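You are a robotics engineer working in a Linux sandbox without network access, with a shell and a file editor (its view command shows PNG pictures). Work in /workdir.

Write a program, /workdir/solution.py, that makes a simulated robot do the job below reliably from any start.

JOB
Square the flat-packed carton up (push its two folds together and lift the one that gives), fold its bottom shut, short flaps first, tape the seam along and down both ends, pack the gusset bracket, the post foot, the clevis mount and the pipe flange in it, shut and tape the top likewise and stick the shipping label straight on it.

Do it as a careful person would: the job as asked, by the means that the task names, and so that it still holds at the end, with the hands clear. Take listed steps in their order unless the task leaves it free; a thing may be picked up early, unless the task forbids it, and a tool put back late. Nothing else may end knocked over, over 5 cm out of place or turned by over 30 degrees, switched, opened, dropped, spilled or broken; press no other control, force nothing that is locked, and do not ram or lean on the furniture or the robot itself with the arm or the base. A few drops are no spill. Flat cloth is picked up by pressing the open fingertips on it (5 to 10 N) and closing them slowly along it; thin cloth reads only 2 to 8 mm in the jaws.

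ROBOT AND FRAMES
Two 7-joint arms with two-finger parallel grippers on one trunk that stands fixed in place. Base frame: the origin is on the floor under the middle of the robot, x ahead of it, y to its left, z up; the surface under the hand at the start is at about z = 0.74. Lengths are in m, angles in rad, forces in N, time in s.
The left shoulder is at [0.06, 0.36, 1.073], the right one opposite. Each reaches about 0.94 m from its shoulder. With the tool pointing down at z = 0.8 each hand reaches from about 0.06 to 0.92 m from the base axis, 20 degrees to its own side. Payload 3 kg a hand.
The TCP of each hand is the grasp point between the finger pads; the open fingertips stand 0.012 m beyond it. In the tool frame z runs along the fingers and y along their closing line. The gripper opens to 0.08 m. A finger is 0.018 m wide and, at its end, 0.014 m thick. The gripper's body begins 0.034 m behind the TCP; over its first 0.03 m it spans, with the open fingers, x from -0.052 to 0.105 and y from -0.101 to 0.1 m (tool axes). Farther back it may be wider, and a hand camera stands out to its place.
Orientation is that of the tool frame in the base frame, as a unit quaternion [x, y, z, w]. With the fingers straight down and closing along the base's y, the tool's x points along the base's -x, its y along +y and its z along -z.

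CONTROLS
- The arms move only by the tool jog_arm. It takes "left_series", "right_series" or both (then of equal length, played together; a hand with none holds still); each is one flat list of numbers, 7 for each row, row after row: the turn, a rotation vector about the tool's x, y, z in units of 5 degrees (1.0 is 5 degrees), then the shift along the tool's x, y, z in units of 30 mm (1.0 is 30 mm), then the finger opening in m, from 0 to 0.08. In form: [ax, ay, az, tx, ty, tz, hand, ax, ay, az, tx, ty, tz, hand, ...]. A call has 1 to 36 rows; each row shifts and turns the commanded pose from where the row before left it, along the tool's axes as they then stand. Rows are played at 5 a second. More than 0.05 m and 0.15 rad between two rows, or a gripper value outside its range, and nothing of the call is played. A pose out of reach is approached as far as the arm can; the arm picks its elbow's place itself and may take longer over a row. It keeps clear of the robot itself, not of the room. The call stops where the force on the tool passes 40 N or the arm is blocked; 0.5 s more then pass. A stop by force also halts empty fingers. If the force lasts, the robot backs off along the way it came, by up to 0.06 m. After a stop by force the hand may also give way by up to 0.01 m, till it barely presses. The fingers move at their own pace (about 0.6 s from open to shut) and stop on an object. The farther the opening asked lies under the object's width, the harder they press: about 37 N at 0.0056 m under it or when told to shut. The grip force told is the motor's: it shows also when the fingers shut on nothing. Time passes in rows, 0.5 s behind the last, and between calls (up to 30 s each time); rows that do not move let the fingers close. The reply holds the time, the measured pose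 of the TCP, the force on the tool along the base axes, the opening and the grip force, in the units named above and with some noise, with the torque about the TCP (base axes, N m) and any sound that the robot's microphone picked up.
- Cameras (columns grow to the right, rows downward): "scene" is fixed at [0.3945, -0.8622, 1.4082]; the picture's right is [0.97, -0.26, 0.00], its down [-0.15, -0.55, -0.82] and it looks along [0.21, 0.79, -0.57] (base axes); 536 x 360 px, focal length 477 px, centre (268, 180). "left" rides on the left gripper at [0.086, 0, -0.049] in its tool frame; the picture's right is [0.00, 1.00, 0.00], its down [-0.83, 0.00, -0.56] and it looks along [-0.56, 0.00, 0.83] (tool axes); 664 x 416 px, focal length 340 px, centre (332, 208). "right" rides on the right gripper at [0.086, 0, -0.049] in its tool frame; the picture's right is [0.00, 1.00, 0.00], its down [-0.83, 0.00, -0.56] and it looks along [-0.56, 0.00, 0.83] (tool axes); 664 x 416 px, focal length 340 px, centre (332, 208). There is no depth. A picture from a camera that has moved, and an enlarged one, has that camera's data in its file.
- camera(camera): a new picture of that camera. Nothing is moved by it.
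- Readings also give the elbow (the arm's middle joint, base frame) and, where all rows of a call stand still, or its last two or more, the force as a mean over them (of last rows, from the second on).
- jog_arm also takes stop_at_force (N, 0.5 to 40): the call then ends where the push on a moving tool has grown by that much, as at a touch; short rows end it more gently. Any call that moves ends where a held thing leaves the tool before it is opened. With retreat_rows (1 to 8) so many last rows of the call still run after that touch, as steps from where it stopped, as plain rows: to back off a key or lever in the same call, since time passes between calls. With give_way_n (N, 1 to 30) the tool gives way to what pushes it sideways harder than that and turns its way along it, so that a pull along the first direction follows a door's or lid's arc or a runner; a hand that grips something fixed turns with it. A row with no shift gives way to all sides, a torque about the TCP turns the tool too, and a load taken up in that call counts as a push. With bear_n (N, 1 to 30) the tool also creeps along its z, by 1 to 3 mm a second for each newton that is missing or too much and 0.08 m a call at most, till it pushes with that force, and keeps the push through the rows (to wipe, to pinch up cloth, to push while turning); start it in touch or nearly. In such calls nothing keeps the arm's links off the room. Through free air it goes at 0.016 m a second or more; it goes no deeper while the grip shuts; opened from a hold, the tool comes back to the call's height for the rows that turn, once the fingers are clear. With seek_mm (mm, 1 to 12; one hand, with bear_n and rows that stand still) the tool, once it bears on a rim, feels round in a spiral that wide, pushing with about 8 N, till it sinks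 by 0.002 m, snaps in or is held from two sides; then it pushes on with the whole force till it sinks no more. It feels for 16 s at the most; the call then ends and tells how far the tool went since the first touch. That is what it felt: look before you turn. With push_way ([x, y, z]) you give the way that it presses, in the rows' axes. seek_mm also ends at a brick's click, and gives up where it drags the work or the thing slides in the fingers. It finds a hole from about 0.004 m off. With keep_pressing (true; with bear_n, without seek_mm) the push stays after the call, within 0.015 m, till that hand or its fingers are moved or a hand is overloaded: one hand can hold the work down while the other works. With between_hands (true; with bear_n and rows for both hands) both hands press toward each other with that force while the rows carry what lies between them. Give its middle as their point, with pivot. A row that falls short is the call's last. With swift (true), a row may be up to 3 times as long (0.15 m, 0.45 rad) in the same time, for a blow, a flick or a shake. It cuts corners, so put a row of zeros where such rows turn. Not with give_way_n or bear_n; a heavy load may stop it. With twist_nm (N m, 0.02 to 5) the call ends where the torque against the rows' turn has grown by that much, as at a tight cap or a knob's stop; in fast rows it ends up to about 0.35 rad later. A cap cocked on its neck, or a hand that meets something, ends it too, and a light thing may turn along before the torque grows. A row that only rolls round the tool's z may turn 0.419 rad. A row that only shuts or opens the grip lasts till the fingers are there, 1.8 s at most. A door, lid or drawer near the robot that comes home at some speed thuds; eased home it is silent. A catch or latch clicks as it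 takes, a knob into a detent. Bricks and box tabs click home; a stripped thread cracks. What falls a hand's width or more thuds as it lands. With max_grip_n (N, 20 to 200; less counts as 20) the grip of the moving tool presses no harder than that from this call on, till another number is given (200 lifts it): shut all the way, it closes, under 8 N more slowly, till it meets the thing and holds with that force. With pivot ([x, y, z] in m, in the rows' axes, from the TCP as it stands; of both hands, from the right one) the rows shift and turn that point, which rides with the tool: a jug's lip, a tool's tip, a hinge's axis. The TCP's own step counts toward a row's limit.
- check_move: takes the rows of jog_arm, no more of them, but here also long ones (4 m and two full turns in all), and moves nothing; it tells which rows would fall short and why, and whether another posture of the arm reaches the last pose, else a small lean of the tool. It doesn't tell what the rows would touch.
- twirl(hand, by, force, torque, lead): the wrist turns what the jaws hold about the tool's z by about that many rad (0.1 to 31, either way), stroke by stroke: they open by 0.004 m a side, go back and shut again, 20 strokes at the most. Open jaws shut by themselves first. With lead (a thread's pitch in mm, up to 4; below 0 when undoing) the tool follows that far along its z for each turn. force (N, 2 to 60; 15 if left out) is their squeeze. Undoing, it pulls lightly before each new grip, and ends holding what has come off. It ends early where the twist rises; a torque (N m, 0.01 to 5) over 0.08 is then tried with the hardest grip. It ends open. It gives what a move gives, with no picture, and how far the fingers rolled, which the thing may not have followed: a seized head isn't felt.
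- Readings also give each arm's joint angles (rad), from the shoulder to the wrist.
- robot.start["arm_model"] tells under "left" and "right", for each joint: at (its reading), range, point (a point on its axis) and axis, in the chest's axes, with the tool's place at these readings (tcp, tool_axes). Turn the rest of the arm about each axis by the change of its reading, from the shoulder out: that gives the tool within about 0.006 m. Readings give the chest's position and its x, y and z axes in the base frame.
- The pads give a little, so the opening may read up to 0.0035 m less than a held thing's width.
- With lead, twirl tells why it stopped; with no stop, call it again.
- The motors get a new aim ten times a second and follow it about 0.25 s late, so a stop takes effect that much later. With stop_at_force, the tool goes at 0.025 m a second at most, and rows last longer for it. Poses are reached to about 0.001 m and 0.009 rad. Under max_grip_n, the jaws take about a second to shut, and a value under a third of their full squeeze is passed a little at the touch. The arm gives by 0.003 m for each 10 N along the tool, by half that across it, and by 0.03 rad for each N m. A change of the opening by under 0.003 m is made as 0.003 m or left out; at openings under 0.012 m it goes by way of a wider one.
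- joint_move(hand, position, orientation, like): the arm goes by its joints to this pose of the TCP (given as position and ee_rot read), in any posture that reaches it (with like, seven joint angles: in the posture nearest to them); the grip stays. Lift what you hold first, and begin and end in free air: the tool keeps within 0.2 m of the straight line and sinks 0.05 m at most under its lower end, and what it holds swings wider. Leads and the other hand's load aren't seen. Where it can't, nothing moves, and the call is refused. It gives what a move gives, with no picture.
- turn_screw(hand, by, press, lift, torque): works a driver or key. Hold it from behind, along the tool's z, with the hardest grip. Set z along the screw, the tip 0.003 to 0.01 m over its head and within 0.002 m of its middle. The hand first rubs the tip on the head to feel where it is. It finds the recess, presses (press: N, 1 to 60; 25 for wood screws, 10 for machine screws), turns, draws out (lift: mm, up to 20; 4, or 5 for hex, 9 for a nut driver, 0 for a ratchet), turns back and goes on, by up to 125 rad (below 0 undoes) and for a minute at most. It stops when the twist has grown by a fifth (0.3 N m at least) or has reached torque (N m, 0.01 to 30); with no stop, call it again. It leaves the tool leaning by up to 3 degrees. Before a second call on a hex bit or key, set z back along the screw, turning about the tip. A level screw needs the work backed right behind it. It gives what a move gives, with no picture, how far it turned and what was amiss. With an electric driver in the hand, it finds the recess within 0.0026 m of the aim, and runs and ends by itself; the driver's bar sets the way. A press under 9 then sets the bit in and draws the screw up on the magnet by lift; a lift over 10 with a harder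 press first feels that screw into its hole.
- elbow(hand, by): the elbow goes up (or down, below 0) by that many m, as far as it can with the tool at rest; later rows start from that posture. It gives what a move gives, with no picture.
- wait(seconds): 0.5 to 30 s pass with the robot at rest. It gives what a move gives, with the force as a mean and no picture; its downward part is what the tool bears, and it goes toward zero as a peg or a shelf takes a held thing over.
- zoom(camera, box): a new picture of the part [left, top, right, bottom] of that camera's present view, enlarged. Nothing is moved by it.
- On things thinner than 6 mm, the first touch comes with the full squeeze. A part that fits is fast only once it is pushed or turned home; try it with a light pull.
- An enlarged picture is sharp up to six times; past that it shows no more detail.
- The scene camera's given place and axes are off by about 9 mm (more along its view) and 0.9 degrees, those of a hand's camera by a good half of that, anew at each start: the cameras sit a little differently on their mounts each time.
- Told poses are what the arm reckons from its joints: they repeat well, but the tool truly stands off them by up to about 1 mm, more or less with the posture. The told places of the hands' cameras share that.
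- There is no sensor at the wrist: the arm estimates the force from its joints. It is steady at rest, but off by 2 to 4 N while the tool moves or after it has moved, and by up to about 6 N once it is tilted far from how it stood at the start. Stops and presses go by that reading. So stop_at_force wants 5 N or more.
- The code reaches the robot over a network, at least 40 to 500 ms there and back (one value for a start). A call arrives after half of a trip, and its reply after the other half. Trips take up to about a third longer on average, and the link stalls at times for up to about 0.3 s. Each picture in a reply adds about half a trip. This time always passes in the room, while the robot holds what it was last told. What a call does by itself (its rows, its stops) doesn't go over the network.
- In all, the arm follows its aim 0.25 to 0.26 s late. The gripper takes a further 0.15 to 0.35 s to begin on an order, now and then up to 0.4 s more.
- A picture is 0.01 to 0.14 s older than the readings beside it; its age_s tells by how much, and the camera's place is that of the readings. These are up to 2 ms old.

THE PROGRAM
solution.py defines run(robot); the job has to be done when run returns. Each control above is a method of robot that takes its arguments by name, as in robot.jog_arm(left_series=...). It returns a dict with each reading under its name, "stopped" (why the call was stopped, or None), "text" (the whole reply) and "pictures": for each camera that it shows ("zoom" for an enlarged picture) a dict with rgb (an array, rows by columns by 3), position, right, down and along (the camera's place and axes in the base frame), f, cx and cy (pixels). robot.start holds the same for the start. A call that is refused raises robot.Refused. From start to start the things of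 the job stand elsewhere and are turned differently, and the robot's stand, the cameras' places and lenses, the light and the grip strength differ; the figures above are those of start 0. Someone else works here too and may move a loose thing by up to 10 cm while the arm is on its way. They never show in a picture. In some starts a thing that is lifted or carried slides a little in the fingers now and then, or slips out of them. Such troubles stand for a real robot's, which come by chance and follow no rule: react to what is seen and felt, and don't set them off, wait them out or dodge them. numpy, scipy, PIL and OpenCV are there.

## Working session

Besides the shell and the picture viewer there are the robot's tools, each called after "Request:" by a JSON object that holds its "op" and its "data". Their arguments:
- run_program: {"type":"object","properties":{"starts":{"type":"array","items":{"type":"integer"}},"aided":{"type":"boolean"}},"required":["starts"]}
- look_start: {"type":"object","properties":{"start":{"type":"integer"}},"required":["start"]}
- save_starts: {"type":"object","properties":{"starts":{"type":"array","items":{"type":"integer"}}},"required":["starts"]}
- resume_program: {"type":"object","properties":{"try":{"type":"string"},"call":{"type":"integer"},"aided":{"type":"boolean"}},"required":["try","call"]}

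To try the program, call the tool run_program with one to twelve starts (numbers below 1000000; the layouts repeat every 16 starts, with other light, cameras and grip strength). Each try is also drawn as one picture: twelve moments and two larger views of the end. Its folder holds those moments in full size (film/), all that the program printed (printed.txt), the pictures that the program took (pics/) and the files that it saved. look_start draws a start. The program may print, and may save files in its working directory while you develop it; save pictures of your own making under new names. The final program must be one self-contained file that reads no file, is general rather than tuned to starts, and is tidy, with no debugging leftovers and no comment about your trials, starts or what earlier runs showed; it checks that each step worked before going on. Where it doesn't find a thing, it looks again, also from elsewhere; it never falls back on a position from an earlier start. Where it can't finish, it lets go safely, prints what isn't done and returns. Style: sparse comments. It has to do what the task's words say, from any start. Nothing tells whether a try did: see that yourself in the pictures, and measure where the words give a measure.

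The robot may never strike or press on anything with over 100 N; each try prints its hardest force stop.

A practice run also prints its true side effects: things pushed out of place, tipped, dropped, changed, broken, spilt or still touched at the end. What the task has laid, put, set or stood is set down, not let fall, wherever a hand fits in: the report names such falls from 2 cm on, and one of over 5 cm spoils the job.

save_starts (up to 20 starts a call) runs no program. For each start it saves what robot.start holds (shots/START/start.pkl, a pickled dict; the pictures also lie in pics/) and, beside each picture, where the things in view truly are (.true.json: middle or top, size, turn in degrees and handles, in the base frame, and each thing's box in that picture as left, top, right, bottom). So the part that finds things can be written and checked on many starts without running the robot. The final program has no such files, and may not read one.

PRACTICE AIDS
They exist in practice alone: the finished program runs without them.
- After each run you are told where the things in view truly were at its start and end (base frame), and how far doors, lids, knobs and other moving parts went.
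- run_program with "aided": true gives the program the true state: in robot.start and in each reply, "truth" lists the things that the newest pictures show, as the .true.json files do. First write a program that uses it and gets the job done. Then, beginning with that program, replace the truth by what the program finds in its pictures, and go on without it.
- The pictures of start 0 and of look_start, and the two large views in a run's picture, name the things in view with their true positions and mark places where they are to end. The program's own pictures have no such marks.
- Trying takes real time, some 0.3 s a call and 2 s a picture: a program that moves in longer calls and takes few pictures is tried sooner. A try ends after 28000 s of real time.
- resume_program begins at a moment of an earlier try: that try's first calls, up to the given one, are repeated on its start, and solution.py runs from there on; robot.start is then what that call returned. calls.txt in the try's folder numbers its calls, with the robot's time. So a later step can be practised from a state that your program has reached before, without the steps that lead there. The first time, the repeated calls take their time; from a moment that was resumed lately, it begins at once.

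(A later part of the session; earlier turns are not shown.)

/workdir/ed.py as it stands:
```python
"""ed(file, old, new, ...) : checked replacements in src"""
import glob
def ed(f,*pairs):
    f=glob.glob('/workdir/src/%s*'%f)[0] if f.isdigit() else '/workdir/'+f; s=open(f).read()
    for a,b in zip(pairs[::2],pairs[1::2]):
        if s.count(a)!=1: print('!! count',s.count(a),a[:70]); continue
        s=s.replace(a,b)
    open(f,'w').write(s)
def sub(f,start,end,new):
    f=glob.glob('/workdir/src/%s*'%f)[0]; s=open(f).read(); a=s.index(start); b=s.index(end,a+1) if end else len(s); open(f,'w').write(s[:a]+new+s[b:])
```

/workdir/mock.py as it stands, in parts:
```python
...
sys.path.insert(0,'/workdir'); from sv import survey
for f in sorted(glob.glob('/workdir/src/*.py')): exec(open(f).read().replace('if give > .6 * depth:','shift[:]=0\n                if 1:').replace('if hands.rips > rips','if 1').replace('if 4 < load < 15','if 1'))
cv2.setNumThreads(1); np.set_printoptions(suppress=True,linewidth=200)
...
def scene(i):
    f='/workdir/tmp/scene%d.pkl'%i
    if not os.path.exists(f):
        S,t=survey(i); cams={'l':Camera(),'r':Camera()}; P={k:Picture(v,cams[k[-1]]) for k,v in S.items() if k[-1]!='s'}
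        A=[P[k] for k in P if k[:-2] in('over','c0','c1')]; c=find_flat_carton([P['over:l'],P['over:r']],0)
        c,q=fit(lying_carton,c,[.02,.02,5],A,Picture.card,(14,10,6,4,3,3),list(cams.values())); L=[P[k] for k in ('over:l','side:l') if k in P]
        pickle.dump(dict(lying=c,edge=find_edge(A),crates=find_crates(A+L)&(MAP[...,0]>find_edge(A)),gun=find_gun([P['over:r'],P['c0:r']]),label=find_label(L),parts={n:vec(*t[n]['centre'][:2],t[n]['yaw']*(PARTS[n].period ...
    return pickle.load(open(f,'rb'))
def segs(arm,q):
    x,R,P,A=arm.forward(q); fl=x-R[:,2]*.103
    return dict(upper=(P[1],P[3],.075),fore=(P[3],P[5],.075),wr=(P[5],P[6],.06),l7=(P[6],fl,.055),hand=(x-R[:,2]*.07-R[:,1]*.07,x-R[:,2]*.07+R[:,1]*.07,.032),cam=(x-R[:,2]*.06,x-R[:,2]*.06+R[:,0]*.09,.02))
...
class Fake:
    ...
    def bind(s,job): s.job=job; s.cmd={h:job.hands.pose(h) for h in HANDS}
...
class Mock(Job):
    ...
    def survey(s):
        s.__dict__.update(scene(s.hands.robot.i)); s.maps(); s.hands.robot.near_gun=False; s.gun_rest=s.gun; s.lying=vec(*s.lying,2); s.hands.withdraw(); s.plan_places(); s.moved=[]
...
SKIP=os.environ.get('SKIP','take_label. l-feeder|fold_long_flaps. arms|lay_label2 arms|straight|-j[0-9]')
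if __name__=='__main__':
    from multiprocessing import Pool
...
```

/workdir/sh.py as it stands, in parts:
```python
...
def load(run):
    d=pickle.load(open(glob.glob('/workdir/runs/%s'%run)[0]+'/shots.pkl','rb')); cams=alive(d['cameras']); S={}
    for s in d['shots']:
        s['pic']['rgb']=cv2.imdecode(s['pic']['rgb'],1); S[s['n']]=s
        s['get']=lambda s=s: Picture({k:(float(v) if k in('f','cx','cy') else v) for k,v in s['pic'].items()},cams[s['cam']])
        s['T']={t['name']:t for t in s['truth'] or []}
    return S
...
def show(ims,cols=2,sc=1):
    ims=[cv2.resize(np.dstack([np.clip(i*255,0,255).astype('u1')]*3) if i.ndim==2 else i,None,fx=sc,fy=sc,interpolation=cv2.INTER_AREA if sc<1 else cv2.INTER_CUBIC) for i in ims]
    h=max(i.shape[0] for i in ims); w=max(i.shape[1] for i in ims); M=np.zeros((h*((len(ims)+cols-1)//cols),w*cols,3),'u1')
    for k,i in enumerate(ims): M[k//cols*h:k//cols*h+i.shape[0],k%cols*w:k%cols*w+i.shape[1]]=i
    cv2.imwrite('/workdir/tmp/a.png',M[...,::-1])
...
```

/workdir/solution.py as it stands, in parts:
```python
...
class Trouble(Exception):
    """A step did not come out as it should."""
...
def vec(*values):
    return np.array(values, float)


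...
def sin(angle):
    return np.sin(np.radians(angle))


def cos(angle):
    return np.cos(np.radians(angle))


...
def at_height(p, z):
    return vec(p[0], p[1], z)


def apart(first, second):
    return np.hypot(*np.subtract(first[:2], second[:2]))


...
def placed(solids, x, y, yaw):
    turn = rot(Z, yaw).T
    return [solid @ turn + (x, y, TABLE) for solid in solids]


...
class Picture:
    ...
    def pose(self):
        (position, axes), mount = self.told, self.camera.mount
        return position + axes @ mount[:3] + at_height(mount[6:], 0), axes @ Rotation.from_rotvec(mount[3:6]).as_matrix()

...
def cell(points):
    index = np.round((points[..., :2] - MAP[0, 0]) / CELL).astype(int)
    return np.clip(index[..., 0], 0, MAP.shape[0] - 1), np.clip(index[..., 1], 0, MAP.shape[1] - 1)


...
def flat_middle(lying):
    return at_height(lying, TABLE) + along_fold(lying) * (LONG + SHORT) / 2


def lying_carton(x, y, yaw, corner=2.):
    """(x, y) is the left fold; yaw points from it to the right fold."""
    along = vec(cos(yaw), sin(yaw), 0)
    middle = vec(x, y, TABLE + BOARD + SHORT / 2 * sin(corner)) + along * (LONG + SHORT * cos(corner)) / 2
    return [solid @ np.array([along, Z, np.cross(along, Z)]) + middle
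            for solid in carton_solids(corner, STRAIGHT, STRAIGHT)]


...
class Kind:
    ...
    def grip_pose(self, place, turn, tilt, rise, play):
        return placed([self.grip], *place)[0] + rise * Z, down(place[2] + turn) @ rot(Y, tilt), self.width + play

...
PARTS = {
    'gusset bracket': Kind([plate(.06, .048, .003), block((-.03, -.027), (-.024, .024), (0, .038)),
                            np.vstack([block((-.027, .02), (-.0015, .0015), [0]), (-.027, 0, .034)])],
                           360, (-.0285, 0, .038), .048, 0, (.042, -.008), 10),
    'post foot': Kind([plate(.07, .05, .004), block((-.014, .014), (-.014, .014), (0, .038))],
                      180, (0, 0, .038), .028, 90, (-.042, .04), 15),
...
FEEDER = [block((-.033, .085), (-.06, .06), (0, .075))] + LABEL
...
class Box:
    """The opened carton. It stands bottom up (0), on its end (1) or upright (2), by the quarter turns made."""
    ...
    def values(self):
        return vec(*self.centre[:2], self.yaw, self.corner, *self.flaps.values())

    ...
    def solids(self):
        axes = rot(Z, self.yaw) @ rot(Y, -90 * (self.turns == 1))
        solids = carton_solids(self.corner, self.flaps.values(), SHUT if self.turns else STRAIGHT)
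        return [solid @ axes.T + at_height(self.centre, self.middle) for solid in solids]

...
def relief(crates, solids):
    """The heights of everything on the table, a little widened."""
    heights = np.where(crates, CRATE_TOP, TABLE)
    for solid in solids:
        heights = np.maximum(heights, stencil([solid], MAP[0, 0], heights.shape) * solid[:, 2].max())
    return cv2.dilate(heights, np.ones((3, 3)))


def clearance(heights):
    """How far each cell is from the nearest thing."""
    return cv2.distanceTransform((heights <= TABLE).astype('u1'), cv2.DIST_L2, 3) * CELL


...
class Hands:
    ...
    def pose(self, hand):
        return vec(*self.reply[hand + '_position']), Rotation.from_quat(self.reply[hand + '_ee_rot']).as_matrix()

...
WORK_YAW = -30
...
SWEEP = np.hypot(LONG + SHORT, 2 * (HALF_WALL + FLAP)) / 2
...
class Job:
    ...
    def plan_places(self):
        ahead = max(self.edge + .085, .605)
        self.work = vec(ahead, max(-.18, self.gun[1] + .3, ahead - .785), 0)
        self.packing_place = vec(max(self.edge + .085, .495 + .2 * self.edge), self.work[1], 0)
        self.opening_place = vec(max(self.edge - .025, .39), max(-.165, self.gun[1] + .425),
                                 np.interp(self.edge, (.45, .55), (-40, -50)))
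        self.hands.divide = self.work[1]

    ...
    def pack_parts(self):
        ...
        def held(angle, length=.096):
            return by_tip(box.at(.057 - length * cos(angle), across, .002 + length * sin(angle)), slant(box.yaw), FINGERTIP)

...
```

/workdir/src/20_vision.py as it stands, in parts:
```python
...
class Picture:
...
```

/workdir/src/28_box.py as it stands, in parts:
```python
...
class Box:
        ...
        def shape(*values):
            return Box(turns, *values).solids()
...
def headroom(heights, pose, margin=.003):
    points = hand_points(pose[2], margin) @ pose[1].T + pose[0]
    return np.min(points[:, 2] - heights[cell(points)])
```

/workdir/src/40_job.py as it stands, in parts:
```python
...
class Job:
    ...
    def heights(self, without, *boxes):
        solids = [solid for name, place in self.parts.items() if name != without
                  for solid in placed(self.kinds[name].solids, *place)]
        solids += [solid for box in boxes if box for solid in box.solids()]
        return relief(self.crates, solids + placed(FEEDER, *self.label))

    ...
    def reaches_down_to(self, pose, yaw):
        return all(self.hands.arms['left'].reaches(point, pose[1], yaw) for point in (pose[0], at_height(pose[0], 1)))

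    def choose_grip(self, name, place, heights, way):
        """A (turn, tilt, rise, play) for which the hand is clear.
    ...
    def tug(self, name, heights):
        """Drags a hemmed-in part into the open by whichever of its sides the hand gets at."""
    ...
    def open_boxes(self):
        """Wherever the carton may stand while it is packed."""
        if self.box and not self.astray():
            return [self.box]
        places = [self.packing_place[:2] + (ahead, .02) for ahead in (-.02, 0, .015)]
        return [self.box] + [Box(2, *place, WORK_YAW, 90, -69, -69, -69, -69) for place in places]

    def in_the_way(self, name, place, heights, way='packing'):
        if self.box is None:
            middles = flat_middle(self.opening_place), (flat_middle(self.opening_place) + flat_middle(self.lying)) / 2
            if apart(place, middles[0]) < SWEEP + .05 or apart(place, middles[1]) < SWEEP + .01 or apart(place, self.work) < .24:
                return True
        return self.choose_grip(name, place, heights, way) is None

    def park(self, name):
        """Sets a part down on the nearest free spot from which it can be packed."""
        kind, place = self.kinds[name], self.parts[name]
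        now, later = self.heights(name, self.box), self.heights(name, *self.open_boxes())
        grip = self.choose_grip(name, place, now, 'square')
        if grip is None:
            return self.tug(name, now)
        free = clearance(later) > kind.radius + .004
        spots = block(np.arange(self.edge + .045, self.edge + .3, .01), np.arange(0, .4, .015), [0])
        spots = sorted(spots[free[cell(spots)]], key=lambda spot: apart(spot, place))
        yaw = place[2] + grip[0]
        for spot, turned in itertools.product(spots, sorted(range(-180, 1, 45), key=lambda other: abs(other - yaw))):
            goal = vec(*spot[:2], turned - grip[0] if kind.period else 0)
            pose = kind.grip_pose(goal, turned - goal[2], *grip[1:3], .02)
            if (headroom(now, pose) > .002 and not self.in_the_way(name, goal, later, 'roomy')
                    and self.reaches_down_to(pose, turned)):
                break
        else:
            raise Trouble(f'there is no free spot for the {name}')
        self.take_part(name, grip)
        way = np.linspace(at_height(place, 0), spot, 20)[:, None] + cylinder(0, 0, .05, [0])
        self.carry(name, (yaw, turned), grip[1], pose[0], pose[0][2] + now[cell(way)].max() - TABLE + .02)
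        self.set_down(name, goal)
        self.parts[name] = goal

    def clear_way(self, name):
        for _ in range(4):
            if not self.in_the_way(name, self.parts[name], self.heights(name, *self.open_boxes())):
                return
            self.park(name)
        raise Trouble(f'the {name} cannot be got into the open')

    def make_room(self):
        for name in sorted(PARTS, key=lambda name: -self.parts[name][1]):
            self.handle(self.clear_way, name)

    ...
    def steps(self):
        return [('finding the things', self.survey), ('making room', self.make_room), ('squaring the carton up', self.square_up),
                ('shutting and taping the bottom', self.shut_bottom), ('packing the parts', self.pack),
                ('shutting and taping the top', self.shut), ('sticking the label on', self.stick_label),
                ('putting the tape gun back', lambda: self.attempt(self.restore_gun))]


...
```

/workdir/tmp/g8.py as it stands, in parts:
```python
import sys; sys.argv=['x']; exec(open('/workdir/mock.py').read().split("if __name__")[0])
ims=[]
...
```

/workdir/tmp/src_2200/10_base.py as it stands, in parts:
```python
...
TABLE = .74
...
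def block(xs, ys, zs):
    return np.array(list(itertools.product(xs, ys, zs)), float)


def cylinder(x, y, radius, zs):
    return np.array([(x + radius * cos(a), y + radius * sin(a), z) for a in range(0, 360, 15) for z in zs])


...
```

View /workdir/tmp/a.png

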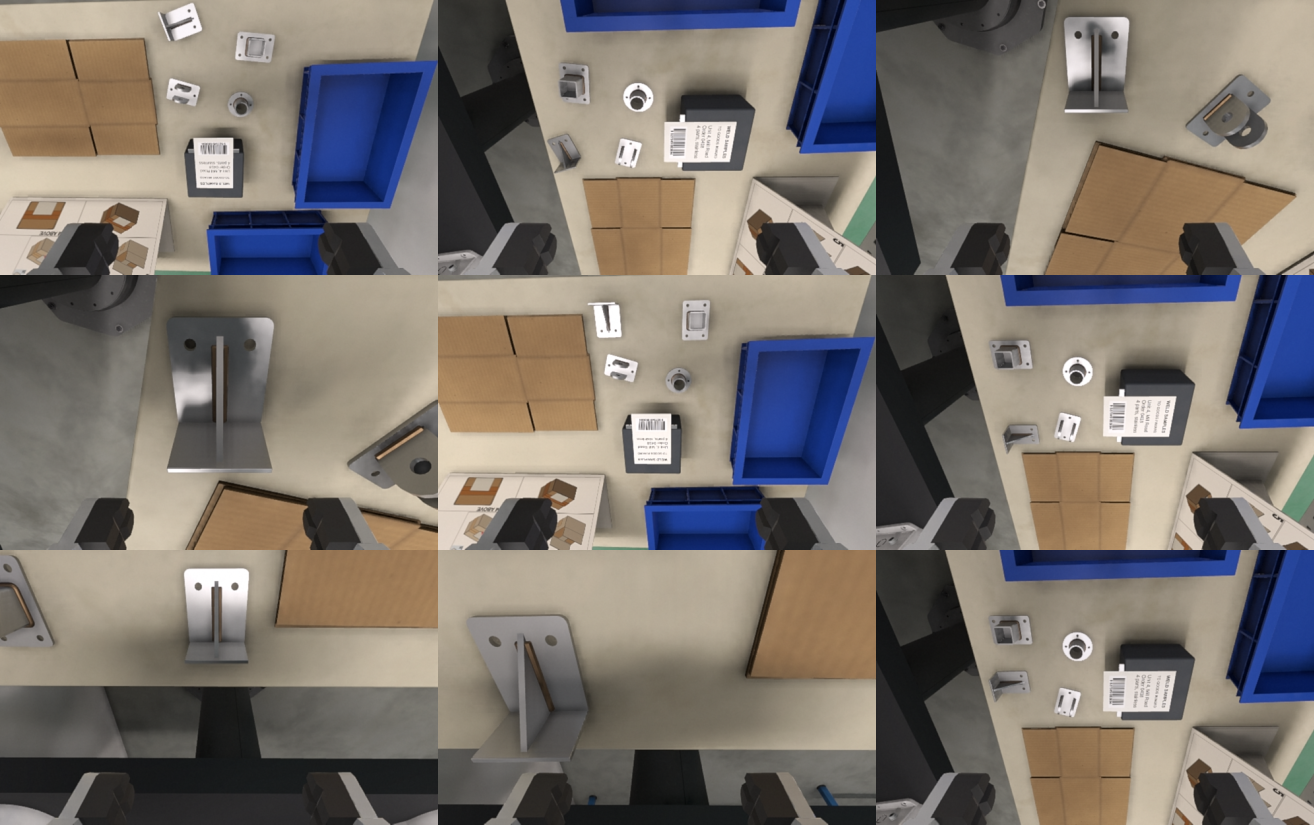

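```bash
cd /workdir && cat > rp.py <<'E'
"""rebuild the surveyed state of a final-build run from its pics: job,pics=resurvey('095_start190')"""
exec(open('/workdir/sh.py').read())
import json
START=pickle.load(open('/workdir/shots/0/start.pkl','rb'))
class R0:
    start=START; Refused=ValueError
def shot(f):
    d=json.load(open(f[:-4]+'.json')); d['rgb']=np.ascontiguousarray(cv2.imread(f)[...,::-1]); return d
def resurvey(run):
    files=[f for f in sorted(glob.glob('/workdir/runs/%s/pics/*.png'%run)) if not os.path.basename(f).startswith('000')]
    j=Job(R0()); h=j.hands; it=iter(files)
    def view(hand,*a):
        f=next(it); assert hand in f; return Picture(shot(f),h.cameras[hand])
    h.view=view; h.go=h.withdraw=lambda *a,**k:None
    j.survey()
    return j,lambda n:[Picture(shot(f),h.cameras['left' if 'left' in f else 'right']) for f in files if os.path.basename(f).startswith('%03d'%n)][0]
E
cat > tmp/r1.py <<'E'
exec(open('/workdir/rp.py').read())
j,P=resurvey('095_start190')
print(j.edge,j.work,j.packing_place,j.opening_place,j.lying,j.label,j.parts)
def tk(name,grip): print('take',name,j.parts[name].round(3),np.round(grip,3))
j.take_part=tk; j.carry=lambda name,yaws,tilt,goal,height:print(' carry',np.round(yaws),tilt,goal.round(3),round(height,3)); j.set_down=lambda n,g:print(' down',g.round(3))
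try: j.make_room()
except Exception as e: print('X',repr(e))
print(j.parts)
pickle.dump(dict(edge=j.edge,crates=j.crates,lying=j.lying,label=j.label,gun=j.gun),open('tmp/s190.pkl','wb'))
E
time python3 tmp/r1.py
```

```text
0.35600000000000015 [ 0.605 -0.18   0.   ] [ 0.5662 -0.18    0.    ] [  0.39        -0.09727232 -40.        ] [  0.53954673  -0.01945291 -90.08751532   2.        ] [ 0.64930693  0.10972025 -0.26908406] {'post foot': array([ 0.43419023,  0.18921555, 84.09261868]), 'clevis mount': array([ 0.51850998,  0.04420722, 73.05762338]), 'pipe flange': array([0.54723787, 0.16518582, 0.        ]), 'gusset bracket': array([  0.38804534,   0.05365565, 107.92602165])}
take post foot [ 0.434  0.189 84.093] [-90.   -15.     0.     0.02]
 carry [ -6. -90.] -15 [0.431 0.195 0.778] 0.798
 down [0.431 0.195 0.   ]
take gusset bracket [  0.388   0.054 107.926] [-180.      0.      0.      0.02]
 carry [ -72. -180.] 0 [0.373 0.09  0.778] 0.798
 down [0.401 0.09  0.   ]
take clevis mount [ 0.519  0.044 73.058] [-180.      0.      0.      0.02]
 carry [-107.  -90.] 0 [0.481 0.09  0.775] 0.798
 down [ 0.481  0.09  90.   ]
{'post foot': array([0.431, 0.195, 0.   ]), 'clevis mount': array([ 0.481,  0.09 , 90.   ]), 'pipe flange': array([0.54723787, 0.16518582, 0.        ]), 'gusset bracket': array([0.401, 0.09 , 0.   ])}
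real	0m7.966s
user	0m7.123s
sys	0m0.442s
```

```bash
cd /workdir && python3 - <<'E'
exec(open('sh.py').read())
ims=[cv2.imread('runs/095_start190/film/%s.png'%n)[...,::-1] for n in ('03_52s','04_71s','05_82s','06_103s')]
print(ims[0].shape)
show([i[:i.shape[0]*2//3,:i.shape[1]*2//3] for i in ims],2,640/(ims[0].shape[1]*2/3))
E
grep -n "park\|set_down\|carry" runs/088_start174/log.txt | cut -c1-230 | head -24
```

```text
(400, 640, 3)
4:22 t28 park post foot
8:27 t42 !! park the post foot is not where it was
11:35 t58 park gusset bracket
14:49 t89 park clevis mount
101:441 t889 park pipe flange
104:441 t889 !! park there is no room to grip the pipe flange
109:452 t908 park pipe flange
112:452 t908 !! park there is no room to grip the pipe flange
117:463 t927 park pipe flange
120:463 t927 !! park there is no room to grip the pipe flange
125:474 t947 park pipe flange
128:474 t947 !! park there is no room to grip the pipe flange
133:495 t984 park pipe flange
```

View /workdir/tmp/a.png

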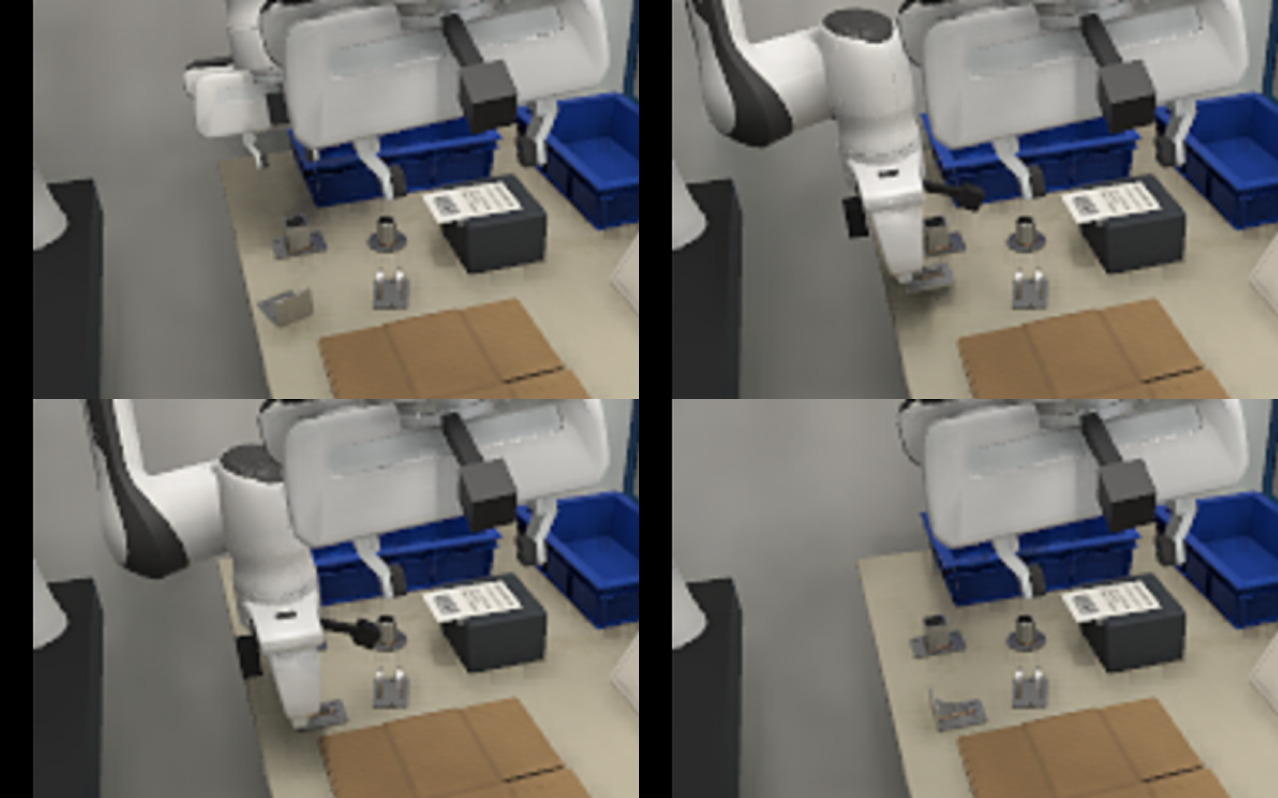

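```bash
cd /workdir && sed -n 790,990p src/40_job.py
```

```text
        if self.astray() and min(self.box.flaps[FRONT], self.box.flaps[BACK]) > 0:
            self.work_on_box(self.shift_box, expected, self.astray)

    def quarter_turn(self):
        """The right hand turns the carton a quarter, far end down, about a fingertip of the left one."""
        hands, box = self.hands, self.box
        start, goal, roll = at_height(box.centre, box.middle), at_height(self.work, TABLE + LONG / 2 + BOARD), 55
        if box.turns:
            start += rot(Z, box.yaw) @ vec(-.037, 0, .01)
            goal, roll = self.work + rot(Z, WORK_YAW) @ vec(.01, 0, TABLE + .089), 80

        def poses(point, share, gap=-.003):
            return clamp(point, box.yaw + (WORK_YAW - box.yaw) * share, 90 * share - roll, gap)

        self.take_by_walls(start, -roll)
        hands.both(*[poses(at_height(start + (goal - start) * share, TABLE + .18), share) for share in np.linspace(0, 1, 16)],
                   poses(goal + .01 * Z, 1), step=.015, turn=6)
        hands.both(poses(goal - .001 * Z, 1), step=.004)
        hands.both(poses(goal, 1, .004), poses(goal, 1, .025), step=.005)

    def turn_upright(self):
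        def expected():
            states = [Box(n, *self.work[:2], WORK_YAW, 90, *(STRAIGHT if n else SHUT)) for n in range(3)]
            return sorted(states, key=lambda box: abs(box.turns - self.box.turns - .9))

        self.work = self.packing_place
        while self.box.turns < 2:
            turns = self.box.turns
            self.work_on_box(self.quarter_turn, expected, lambda _: self.box.turns <= turns and 'the carton has not turned')

    def pack_part(self, name):
        hands, kind = self.hands, self.kinds[name]
        self.clear_way(name)
        grip = self.choose_grip(name, self.parts[name], self.heights(name, self.box), 'packing')
        self.take_part(name, grip)
        self.follow_box(hands.picture('right'))
        box = self.box
        self.carry(name, (self.parts[name][2] + grip[0], box.yaw - 90), grip[1], box.at(*kind.slot), box.rim + .095,
                   rot(rot(Z, box.yaw) @ Y, -12 * np.sign(kind.slot[0])))
        hands.go(left=(box.at(*kind.slot, .01),), step=.025)
        hands.go(left=(box.at(*kind.slot, -.053),), step=.005, feel=6)
        if hands.pose('left')[0][2] > box.rim - .012:
            raise Trouble(f'the {name} does not go down into the carton')
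        hands.grip(left=kind.width + .01)
        self.leave_part(.12)
        del self.parts[name]
        if not self.has_come_in(name):
            raise Trouble(f'the {name} is not in the carton')

    def metal_inside(self):
        """The share of the carton's floor that is hidden by metal, seen from above."""
        box = self.box
        picture = self.hands.view('left', box.at(0, 0, .27), box.at(0, 0), box.yaw - 90)
        floor = np.array([[box.at(along, across, -.085) for along in np.linspace(-.1, .1, 60)]
                          for across in np.linspace(-.07, .07, 42)])
        return picture.sample(picture.plain(), picture.project(floor)).mean()

    def has_come_in(self, name):
        before, self.filled = self.filled, self.metal_inside()
        if self.filled > before + .03:
            self.packed.append(name)
        return name in self.packed

    def drag_box(self, goal):
        """Slides the open carton toward the goal with the right hand's fingertips against the inside of a wall."""
        hands, box = self.hands, self.box
        side = min(SIDES, key=lambda side: abs(wrap(heading(goal - box.centre) - box.yaw - side)))
        half, sign = ((SHORT if side % 180 else LONG) - BOARD) / 2, 1 if side in (FAR, BACK) else -1
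        turn = rot(Z, box.yaw + side)
        ahead, aside, _ = turn.T @ (goal - box.centre)
        shift = turn @ vec(ahead, np.clip(aside, -.045 * ahead / half, .045 * ahead / half), 0)

        def inside(out, above, share):
            yaw = box.yaw + (WORK_YAW - box.yaw) * share
            point = box.at(0, 0, above) + shift * share + rot(Z, yaw + side) @ X * out
            return by_tip(point, down(yaw + side % 180) @ rot(Y, -15 * sign), FINGERTIP - .009 * sign * X, .08)

        hands.above(right=inside(half - .035, .1, 0))
        hands.go(right=inside(half - .035, -.025, 0), step=.02)
        hands.go(right=[inside(half, -.025, 0), inside(half, -.025, 1)], step=.008)
        hands.go(right=[inside(half - .035, -.025, 1), inside(half - .035, .1, 1)], step=.02)

    def move_open_box(self, goal):
        def off(pictures=None):
            return apart(self.box.centre, goal) > .025 and 'the open carton has not got to its place'

        if off():
            self.work_on_box(lambda: self.drag_box(goal),
                             lambda: [Box(2, *goal[:2], WORK_YAW, *self.box.values()[3:]), self.box], off, times=4)

    def fetch_out(self, names):
        """Slides the carton aside to get at parts that lie close beside it, and back again."""
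        self.move_open_box(self.work - .08 * Y)
        self.look_for_parts(LEFT_VIEWS)
        for name in names:
            self.handle(self.clear_way, name)
        self.move_open_box(self.work)
        self.filled = self.metal_inside()

    def pack(self):
        self.turn_upright()
        self.spread_until((BACK, FRONT), 135)
        self.spread_until((NEAR, FAR), 135)
        self.move_open_box(self.work)
        self.filled = self.metal_inside()
        self.pack_parts()
        self.look_at_box(self.box)
        self.move_open_box(self.work)

    def pack_parts(self):
        for again in range(3):
            names = [name for name in PARTS if name not in self.packed]
            if again:
                self.fetch_out(names)
            for name in names:
                with contextlib.suppress(Trouble):
                    self.handle(self.pack_part, name)
            if len(self.packed) == len(PARTS):
                return
        raise Trouble('not all the parts are in the carton')

    # ------------------------------------------------------------ the label

    def take_label(self):
        hands = self.hands
        near = ('left', at_height(self.label, 1.04) - .15 * X, at_height(self.label, CRATE_TOP), 0)
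        self.label = self.seek('label', find_label, [near] + LEFT_VIEWS)
        axes, ahead = slant(self.label[2]), rot(Z, self.label[2]) @ X
        pose = by_tip(at_height(self.label, CRATE_TOP + .0005) - .041 * ahead, axes, FINGERTIP, .04)
        hands.swing('left', pose[0] - .08 * ahead + .2 * Z, axes, elbow=30)
        hands.go(left=shifted(pose, -.06 * ahead, .04), step=.03)
        hands.go(left=pose, step=.01)
        for forward, up, opening in ((.002, .004, .02), (.005, .012, .006), (.006, .015, 0), (.006, .015, 0)):
            with contextlib.suppress(Trouble):    # the label comes and goes at the pads, and tugs, till they are shut
                hands.go(left=shifted(pose, forward * ahead + up * Z, opening), step=.004)
        hands.go(left=shifted(pose, .04 * Z), step=.006)
        hands.go(left=shifted(pose, .15 * Z), step=.008)
        if refit(LABEL, self.label, [hands.picture('left')], Picture.paper)[1] > .5:
            hands.grip(left=.04)
            raise Trouble('the label is still on its feeder')

    def lay_label(self):
        """Its free end touches first and is pressed on by the right hand before the left lets go."""
        hands, box = self.hands, self.box
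        across, ahead = LABEL_ACROSS, rot(Z, box.yaw) @ X

        def held(angle, length=.096):
            return by_tip(box.at(.057 - length * cos(angle), across, .002 + length * sin(angle)), slant(box.yaw), FINGERTIP)

        def finger(along, above):
            return by_tip(box.at(along, across, .0135 + above), rot(Z, box.yaw) @ rot(Y, 20) @ down(180), PAD, .035)

        hands.go(left=shifted(held(55), .04 * Z), step=.03)
        hands.go(left=[held(angle) for angle in range(55, 29, -5)] + [held(angle, .095) for angle in (25, 20, 15, 12)], step=.005)
        hands.swing('right', box.at(.15, -.1, .22), finger(0, 0)[1])
        hands.go(right=[finger(.07, .08), finger(.045, .01)], step=.02)
        hands.go(right=[finger(.045, -.004), finger(.045, .006), finger(.015, .006), finger(.015, -.004)], step=.003)
        hands.grip(left=.012)
        point = hands.aim['left'][0]
        hands.go(left=[(point - .02 * ahead,), (point - .05 * ahead + .01 * Z,)], step=.004)
        hands.go(left=(point + rot(Z, box.yaw) @ vec(-.11, .1, .11),), step=.03)
        for along in (-.015, -.045):
            hands.go(right=[finger(along + .03, .01), finger(along, .01), finger(along, -.004)], step=.004)
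        hands.go(right=finger(-.04, .1), step=.02)

    def stick_label(self):
        self.attempt(self.take_label)
        self.lay_label()
        pictures, box = self.look_at_box(self.box), self.box
        label = [LABEL[0] + (box.rim + .002 - CRATE_TOP) * Z]
        place, found = refit(label, (*box.at(0, LABEL_ACROSS)[:2], box.yaw), pictures, Picture.plain, (16, 10, 6, 4, 3))
        if found < .35 or abs(place[2] - box.yaw) > 6:
            raise Trouble('the label does not lie straight on the carton')

    def let_go(self):
        """Puts down a gun that is still held, and takes both hands clear."""
        hands = self.hands
        with contextlib.suppress(Trouble):
            hands.withdraw()
        with contextlib.suppress(Trouble):
            if hands.holds('right', HANDLE) and hands.aim['right'][2] == 0:
                self.put_gun_back()
                hands.withdraw()

    def steps(self):
        return [('finding the things', self.survey), ('making room', self.make_room), ('squaring the carton up', self.square_up),
                ('shutting and taping the bottom', self.shut_bottom), ('packing the parts', self.pack),
                ('shutting and taping the top', self.shut), ('sticking the label on', self.stick_label),
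                ('putting the tape gun back', lambda: self.attempt(self.restore_gun))]


def run(robot):
    job = Job(robot)
    steps = job.steps()
    try:
        while steps:
            steps[0][1]()
            steps.pop(0)
    except Exception as trouble:
        print(f'Stopped: {trouble}. Not done: {"; ".join(name for name, _ in steps)}.')
```

```bash
cd /workdir && cp -r src tmp/src_0200 && cp solution.py tmp/solution_095.py && rm -f tmp/scene*.pkl && cat > mc.py <<'E'
"""planner-only Monte Carlo of parking and packing with moved parts: mc.py N"""
import sys,os,time,io
sys.argv,ARGS=sys.argv[:1],sys.argv[1:]
exec(open('/workdir/mock.py').read().split("def segs")[0].replace('/workdir/src/',os.environ.get('SRC','/workdir/src/')))
class R0: start=START; Refused=ValueError
class MC(Job):
    def setup(s,i,seed):
        s.__dict__.update(scene(i)); s.gun_rest=s.gun; s.lying=vec(*s.lying,2); s.plan_places(); s.rng=np.random.default_rng(seed*16+i)
        s.edge+=s.rng.uniform(-.004,.004)
        s.true={n:p+vec(*s.rng.normal(0,.001,2),0) for n,p in s.parts.items()}; s.parts={n:p.copy() for n,p in s.true.items()}; s.log=[]; s.n=0
        s.due=set(s.rng.integers(0,6,s.rng.choice([1,1,2]))) if seed else set()
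        h=s.hands; h.withdraw=h.grip=h.swing=h.picture=lambda *a,**k:None; h.holds=lambda *a:True
        def go(left=None,**k):
            if k.get('step')==.008: name,pose=s.held; s.true[name]=s.true[name]+at_height(left[0]-pose[0],0); s.log.append('tug '+name[:4])
        h.go=go; h.pose=lambda hand:(vec(0,0,0),None)
    def shove(s,name):
        H=relief(s.crates,[x for n,p in s.true.items() if n!=name for x in placed(PARTS[n].solids,*p)]+placed(FEEDER,*s.label)+(s.box.solids() if s.box else lying_carton(*s.lying))); room=clearance(H)
        for _ in range(200):
            a=s.rng.uniform(0,360); p=s.true[name]+s.rng.uniform(.03,.1)*vec(cos(a),sin(a),0)
            if s.rng.random()<.3 and PARTS[name].period: p[2]+=s.rng.uniform(-90,90)
            if p[0]>s.edge+.035 and room[cell(p)]>PARTS[name].radius-.002 and p[0]<s.edge+.38: s.true[name]=p; s.log.append('MOVE %s %s'%(name[:4],p.round(2))); return True
    def close_on(s,name,grip):
        s.n+=1
        if s.n-1 in s.due and s.shove(name): raise Trouble('moved')
        s.held=name,s.kinds[name].grip_pose(s.parts[name],*grip); return s.held[1]
    def take_part(s,name,grip): s.close_on(name,grip)
    def look_for_parts(s,*a): s.parts={n:p.copy() for n,p in s.true.items()}
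    def carry(s,*a): pass
    def leave_part(s,*a): pass
    def follow_box(s,*a): pass
    def set_down(s,name,goal): s.true[name]=goal.copy(); s.log.append('park %s %s'%(name[:4],goal.round(2)))
    def metal_inside(s): return 0
    def has_come_in(s,name):
        if sys._getframe(1).f_code.co_name=='pack_part': s.packed.append(name); del s.true[name]; s.log.append('pack '+name[:4]); return True
    def move_open_box(s,goal): s.box=Box(2,goal[0]+s.rng.normal(0,.006),goal[1]+s.rng.normal(0,.006),WORK_YAW+s.rng.normal(0,1.5),90,*s.rng.uniform(-72,-62,4)); s.log.append('box')
def one(a):
    j=MC(R0()); j.setup(*a); t=time.process_time(); r='ok'
    try:
        with contextlib.redirect_stdout(io.StringIO()):
            j.make_room()
            middles = flat_middle(j.opening_place), (flat_middle(j.opening_place) + flat_middle(j.lying)) / 2
            for p in j.true.values():
                if apart(p,middles[0])<SWEEP+.03 or apart(p,middles[1])<SWEEP-.01 or apart(p,j.work)<.22: raise Trouble('LEFT IN THE WAY')
            j.work=j.packing_place; j.move_open_box(j.work); j.pack_parts()
    except Trouble as e: r=str(e)
    return a,r,j.log,time.process_time()-t
if __name__=='__main__':
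    from multiprocessing import Pool
    Pool(2).map(scene,range(16))
    jobs=[tuple(map(int,a.split(','))) for a in ARGS] if ',' in ARGS[0] else [(i,k) for k in range(int(ARGS[0]),int(ARGS[1])) for i in range(16)]
    out=Pool(2).map(one,jobs,1)
    for a,r,log,t in out:
        if r!='ok' or ',' in ARGS[0]: print(a,r,'%.0fs'%t,'; '.join(log))
    print(len(out),'fails',sum(r!='ok' for _,r,_,_ in out),'fetch',sum(log.count('box')>1 for _,_,log,_ in out),'parks',np.mean([sum(l[:4]=='park' for l in log) for _,_,log,_ in out]),'cpu',np.mean([o[3] for o in out]))
E
time timeout 570 python3 mc.py 0 12
```

```text
(14, 1) there is no free spot for the clevis mount 2s park post [   0.44    0.2  -180.  ]; MOVE guss [  0.43   0.11 191.76]
(0, 4) there is no free spot for the gusset bracket 2s MOVE clev [  0.53   0.07 187.71]; park clev [  0.53   0.09 270.  ]
(0, 9) there is no free spot for the gusset bracket 2s MOVE clev [  0.48   0.01 125.  ]; park clev [ 0.48  0.09 90.  ]
(0, 11) there is no free spot for the gusset bracket 1s park clev [ 0.46  0.09 90.  ]
192 fails 4 fetch 1 parks 2.046875 cpu 1.4293639958177087
real	2m56.470s
user	5m7.113s
sys	0m7.885s
```

```bash
cd /workdir && python3 - <<'E'
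exec(open('ed.py').read())
ed('40','''    def park(self, name):
        """Sets a part down on the nearest free spot from which it can be packed."""
        kind, place = self.kinds[name], self.parts[name]
        now, later = self.heights(name, self.box), self.heights(name, *self.open_boxes())
        grip = self.choose_grip(name, place, now, 'square')
        if grip is None:
            return self.tug(name, now)
''','''    def park(self, name, ways):
        """Sets a part down on the nearest spot that allows a grip of one of these ways. Gives False where there is none."""
        kind, place = self.kinds[name], self.parts[name]
        now, later = self.heights(name, self.box), self.heights(name, *self.open_boxes())
        grip = self.choose_grip(name, place, now, 'square')
        if grip is None:
            self.tug(name, now)
            return True
''','''        for spot, turned in itertools.product(spots, sorted(range(-180, 1, 45), key=lambda other: abs(other - yaw))):
''','''        for way, spot, turned in itertools.product(ways, spots, sorted(range(-180, 1, 45), key=lambda other: abs(other - yaw))):
''','''            if (headroom(now, pose) > .002 and not self.in_the_way(name, goal, later, 'roomy')
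                    and self.reaches_down_to(pose, turned)):
                break
        else:
            raise Trouble(f'there is no free spot for the {name}')
        self.take_part(name, grip)
        way = np.linspace(at_height(place, 0), spot, 20)[:, None] + cylinder(0, 0, .05, [0])
        self.carry(name, (yaw, turned), grip[1], pose[0], pose[0][2] + now[cell(way)].max() - TABLE + .02)
        self.set_down(name, goal)
        self.parts[name] = goal

    def clear_way(self, name):
        for _ in range(4):
            if not self.in_the_way(name, self.parts[name], self.heights(name, *self.open_boxes())):
                return
            self.park(name)
        raise Trouble(f'the {name} cannot be got into the open')
''','''            if headroom(now, pose) > .002 and not self.in_the_way(name, goal, later, way) and self.reaches_down_to(pose, turned):
                break
        else:
            return False
        self.take_part(name, grip)
        path = np.linspace(at_height(place, 0), spot, 20)[:, None] + cylinder(0, 0, .05, [0])
        self.carry(name, (yaw, turned), grip[1], pose[0], pose[0][2] + now[cell(path)].max() - TABLE + .02)
        self.set_down(name, goal)
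        self.parts[name] = goal
        return True

    def clear_way(self, name):
        """Brings a part to where it can be packed from or, failing that, at least out of the flat carton's way."""
        for ways in [('roomy', 'packing')] + [('square', 'askew')] * (self.box is None):
            for _ in range(4):
                if not self.in_the_way(name, self.parts[name], self.heights(name, *self.open_boxes()), ways[-1]):
                    return
                if not self.park(name, ways):
                    break
        raise Trouble(f'the {name} cannot be got into the open')
''',"def in_the_way(self, name, place, heights, way='packing'):","def in_the_way(self, name, place, heights, way):")
E
grep -n "in_the_way\|self.park" src/*.py; time timeout 570 python3 mc.py 14,1 0,4 0,9 0,11; time timeout 500 python3 mc.py 0 30
```

```text
src/40_job.py:272:    def in_the_way(self, name, place, heights, way):
src/40_job.py:294:            if headroom(now, pose) > .002 and not self.in_the_way(name, goal, later, way) and self.reaches_down_to(pose, turned):
src/40_job.py:309:                if not self.in_the_way(name, self.parts[name], self.heights(name, *self.open_boxes()), ways[-1]):
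src/40_job.py:311:                if not self.park(name, ways):
(14, 1) ok 3s park post [   0.44    0.2  -180.  ]; MOVE guss [  0.43   0.11 191.76]; park clev [  0.41   0.03 -90.  ]; box; MOVE guss [  0.48   0.1  191.76]; pack guss; pack post; pack clev; pack pipe
(0, 4) ok 3s MOVE clev [  0.53   0.07 187.71]; park clev [  0.53   0.09 270.  ]; park guss [ 0.46  0.09 45.  ]; box; MOVE guss [  0.46   0.03 113.71]; pack post; pack clev; pack pipe; box; park guss [  0.46   0.1  180.  ]; box; pack guss
(0, 9) ok 3s MOVE clev [  0.48   0.01 125.  ]; park clev [ 0.48  0.09 90.  ]; park guss [  0.55   0.08 180.  ]; box; tug guss; tug guss; pack guss; pack post; pack clev; pack pipe
(0, 11) ok 4s park clev [ 0.46  0.09 90.  ]; park guss [ 0.53  0.09 90.  ]; box; park guss [0.53 0.09 0.  ]; pack guss; MOVE post [  0.45   0.25 -78.  ]; pack post; pack clev; pack pipe
4 fails 0 fetch 1 parks 2.5 cpu 3.1846749340000002
(0, 26) there is no room to grip the gusset bracket 3s park clev [ 0.45  0.08 45.  ]; park guss [  0.45   0.26 180.  ]; box; MOVE guss [  0.47   0.28 180.  ]; pack post; pack clev; pack pipe; box
(7, 29) there is no room to grip the gusset bracket 2s park guss [  0.59   0.27 180.  ]; park clev [  0.59   0.34 180.  ]; box; MOVE guss [  0.62   0.28 180.  ]; pack post; pack clev; pack pipe; box
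480 fails 2 fetch 11 parks 2.097916666666667 cpu 1.537869983525001
real	0m10.202s
user	0m13.074s
sys	0m0.312s

real	6m37.613s
user	12m8.413s
sys	0m10.992s
```

```bash
cd /workdir && python3 - <<'E'
exec(open('ed.py').read())
ed('40','''        solids += [solid for box in boxes if box for solid in box.solids()]
''','''        solids += [solid for box in boxes if box for solid in box.solids()] + ([] if self.box else lying_carton(*self.lying))
''')
E
cat > tmp/mock2.py <<'E'
exec(open('/workdir/mock.py').read().split("def one(i)")[0])
def one(i):
    r=Fake(i); j=Mock(r); r.bind(j); j.survey(); j.parts={}
    later=j.heights(None,*j.open_boxes()); free=clearance(later)>.043
    spots=block(np.arange(j.edge+.045,j.edge+.3,.01),np.arange(0,.4,.015),[0]); spots=spots[free[cell(spots)]]
    j.choose_grip=lambda *a:1
    spots=[p for p in spots if not j.in_the_way('post foot',p,later,'square')]
    H=relief(j.crates&False,[cylinder(*p[:2],.03,(TABLE,TABLE+.038)) for p in spots]); maps=j.maps
    r.H=dict(parts=H); lo=min(spots,key=lambda p:p[1])
    j.pack_parts=lambda:None
    for n,f in j.steps()[2:5]: f()
    return '%d lowest %s '%(i,lo.round(3))+', '.join('%s %s %d'%(*k,v[0]*1000) for k,v in r.log.items() if 'parts' in k[1])
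from multiprocessing import Pool
for x in Pool(2).imap(one,range(16)): print(x,flush=True)
E
time python3 tmp/mock2.py
```

```text
0 lowest [0.449 0.045 0.   ] 
1 lowest [0.44  0.105 0.   ] 
2 lowest [0.82 0.   0.  ] 
3 lowest [0.625 0.06  0.   ] 
4 lowest [0.494 0.045 0.   ] 
5 lowest [0.443 0.045 0.   ] 
6 lowest [0.625 0.06  0.   ] 
7 lowest [0.713 0.075 0.   ] 
8 lowest [0.722 0.03  0.   ] 
9 lowest [0.497 0.045 0.   ] 
10 lowest [0.491 0.045 0.   ] 
11 lowest [0.497 0.045 0.   ] 
12 lowest [0.395 0.105 0.   ] unfold l-parts 0
13 lowest [0.443 0.06  0.   ] 
14 lowest [0.398 0.03  0.   ] unfold l-parts 0
15 lowest [0.443 0.075 0.   ] 
real	0m41.409s
user	1m15.830s
sys	0m0.321s
```

```bash
cd /workdir && python3 - <<'E'
exec(open('ed.py').read())
ed('40','''            middles = flat_middle(self.opening_place), (flat_middle(self.opening_place) + flat_middle(self.lying)) / 2
            if apart(place, middles[0]) < SWEEP + .05 or apart(place, middles[1]) < SWEEP + .01 or apart(place, self.work) < .24:
                return True
''','''            middle = flat_middle(self.opening_place)
            needed = ((middle, SWEEP + .05), ((middle + flat_middle(self.lying)) / 2, SWEEP + .01), (self.opening_place, .14),
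                      (self.work, .24))
            if any(apart(place, centre) < radius for centre, radius in needed):
                return True
''')
E
python3 tmp/mock2.py | grep parts; time timeout 570 python3 mc.py 14,1 14,0 12,0 0,0; time timeout 500 python3 mc.py 0 24
```

```text
(14, 1) ok 3s park post [   0.44    0.2  -180.  ]; MOVE guss [  0.43   0.11 191.76]; park clev [   0.5     0.06 -135.  ]; box; MOVE guss [  0.41   0.09 191.76]; pack guss; pack post; park clev [   0.5     0.08 -270.  ]; pack clev; pack pipe
(14, 0) ok 2s park post [   0.43    0.2  -180.  ]; park guss [0.4  0.09 0.  ]; park clev [  0.48   0.09 -90.  ]; box; pack guss; pack post; pack clev; pack pipe
(12, 0) ok 1s park guss [  0.53   0.15 -45.  ]; box; pack guss; pack post; pack clev; pack pipe
(0, 0) ok 2s park clev [ 0.46  0.09 90.  ]; park guss [  0.45   0.26 180.  ]; box; pack guss; pack post; pack clev; pack pipe
4 fails 0 fetch 0 parks 2.25 cpu 1.9401632365
384 fails 0 fetch 8 parks 2.109375 cpu 1.5940214545781242
real	0m5.094s
user	0m8.032s
sys	0m0.197s

real	5m31.644s
user	10m2.542s
sys	0m10.632s
```

```bash
cd /workdir && python3 - <<'E'
exec(open('sh.py').read())
ims=[]
for k in range(184,196):
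    if k==190: continue
    fs=sorted(glob.glob('runs/095_start%d/pics/*.png'%k),key=lambda f:int(os.path.basename(f).split('_')[0]))
    L=[f for f in fs if 'left' in f][-1]; R=[f for f in fs[:fs.index(L)+2] if 'right' in f][-1]
    for f in (L,R):
        im=cv2.imread(f)[...,::-1][90:330,170:490].copy(); cv2.putText(im,str(k),(4,16),0,.6,(255,0,0),2); ims.append(im)
show(ims,6,.85)
E
```

```text
(no output)
```

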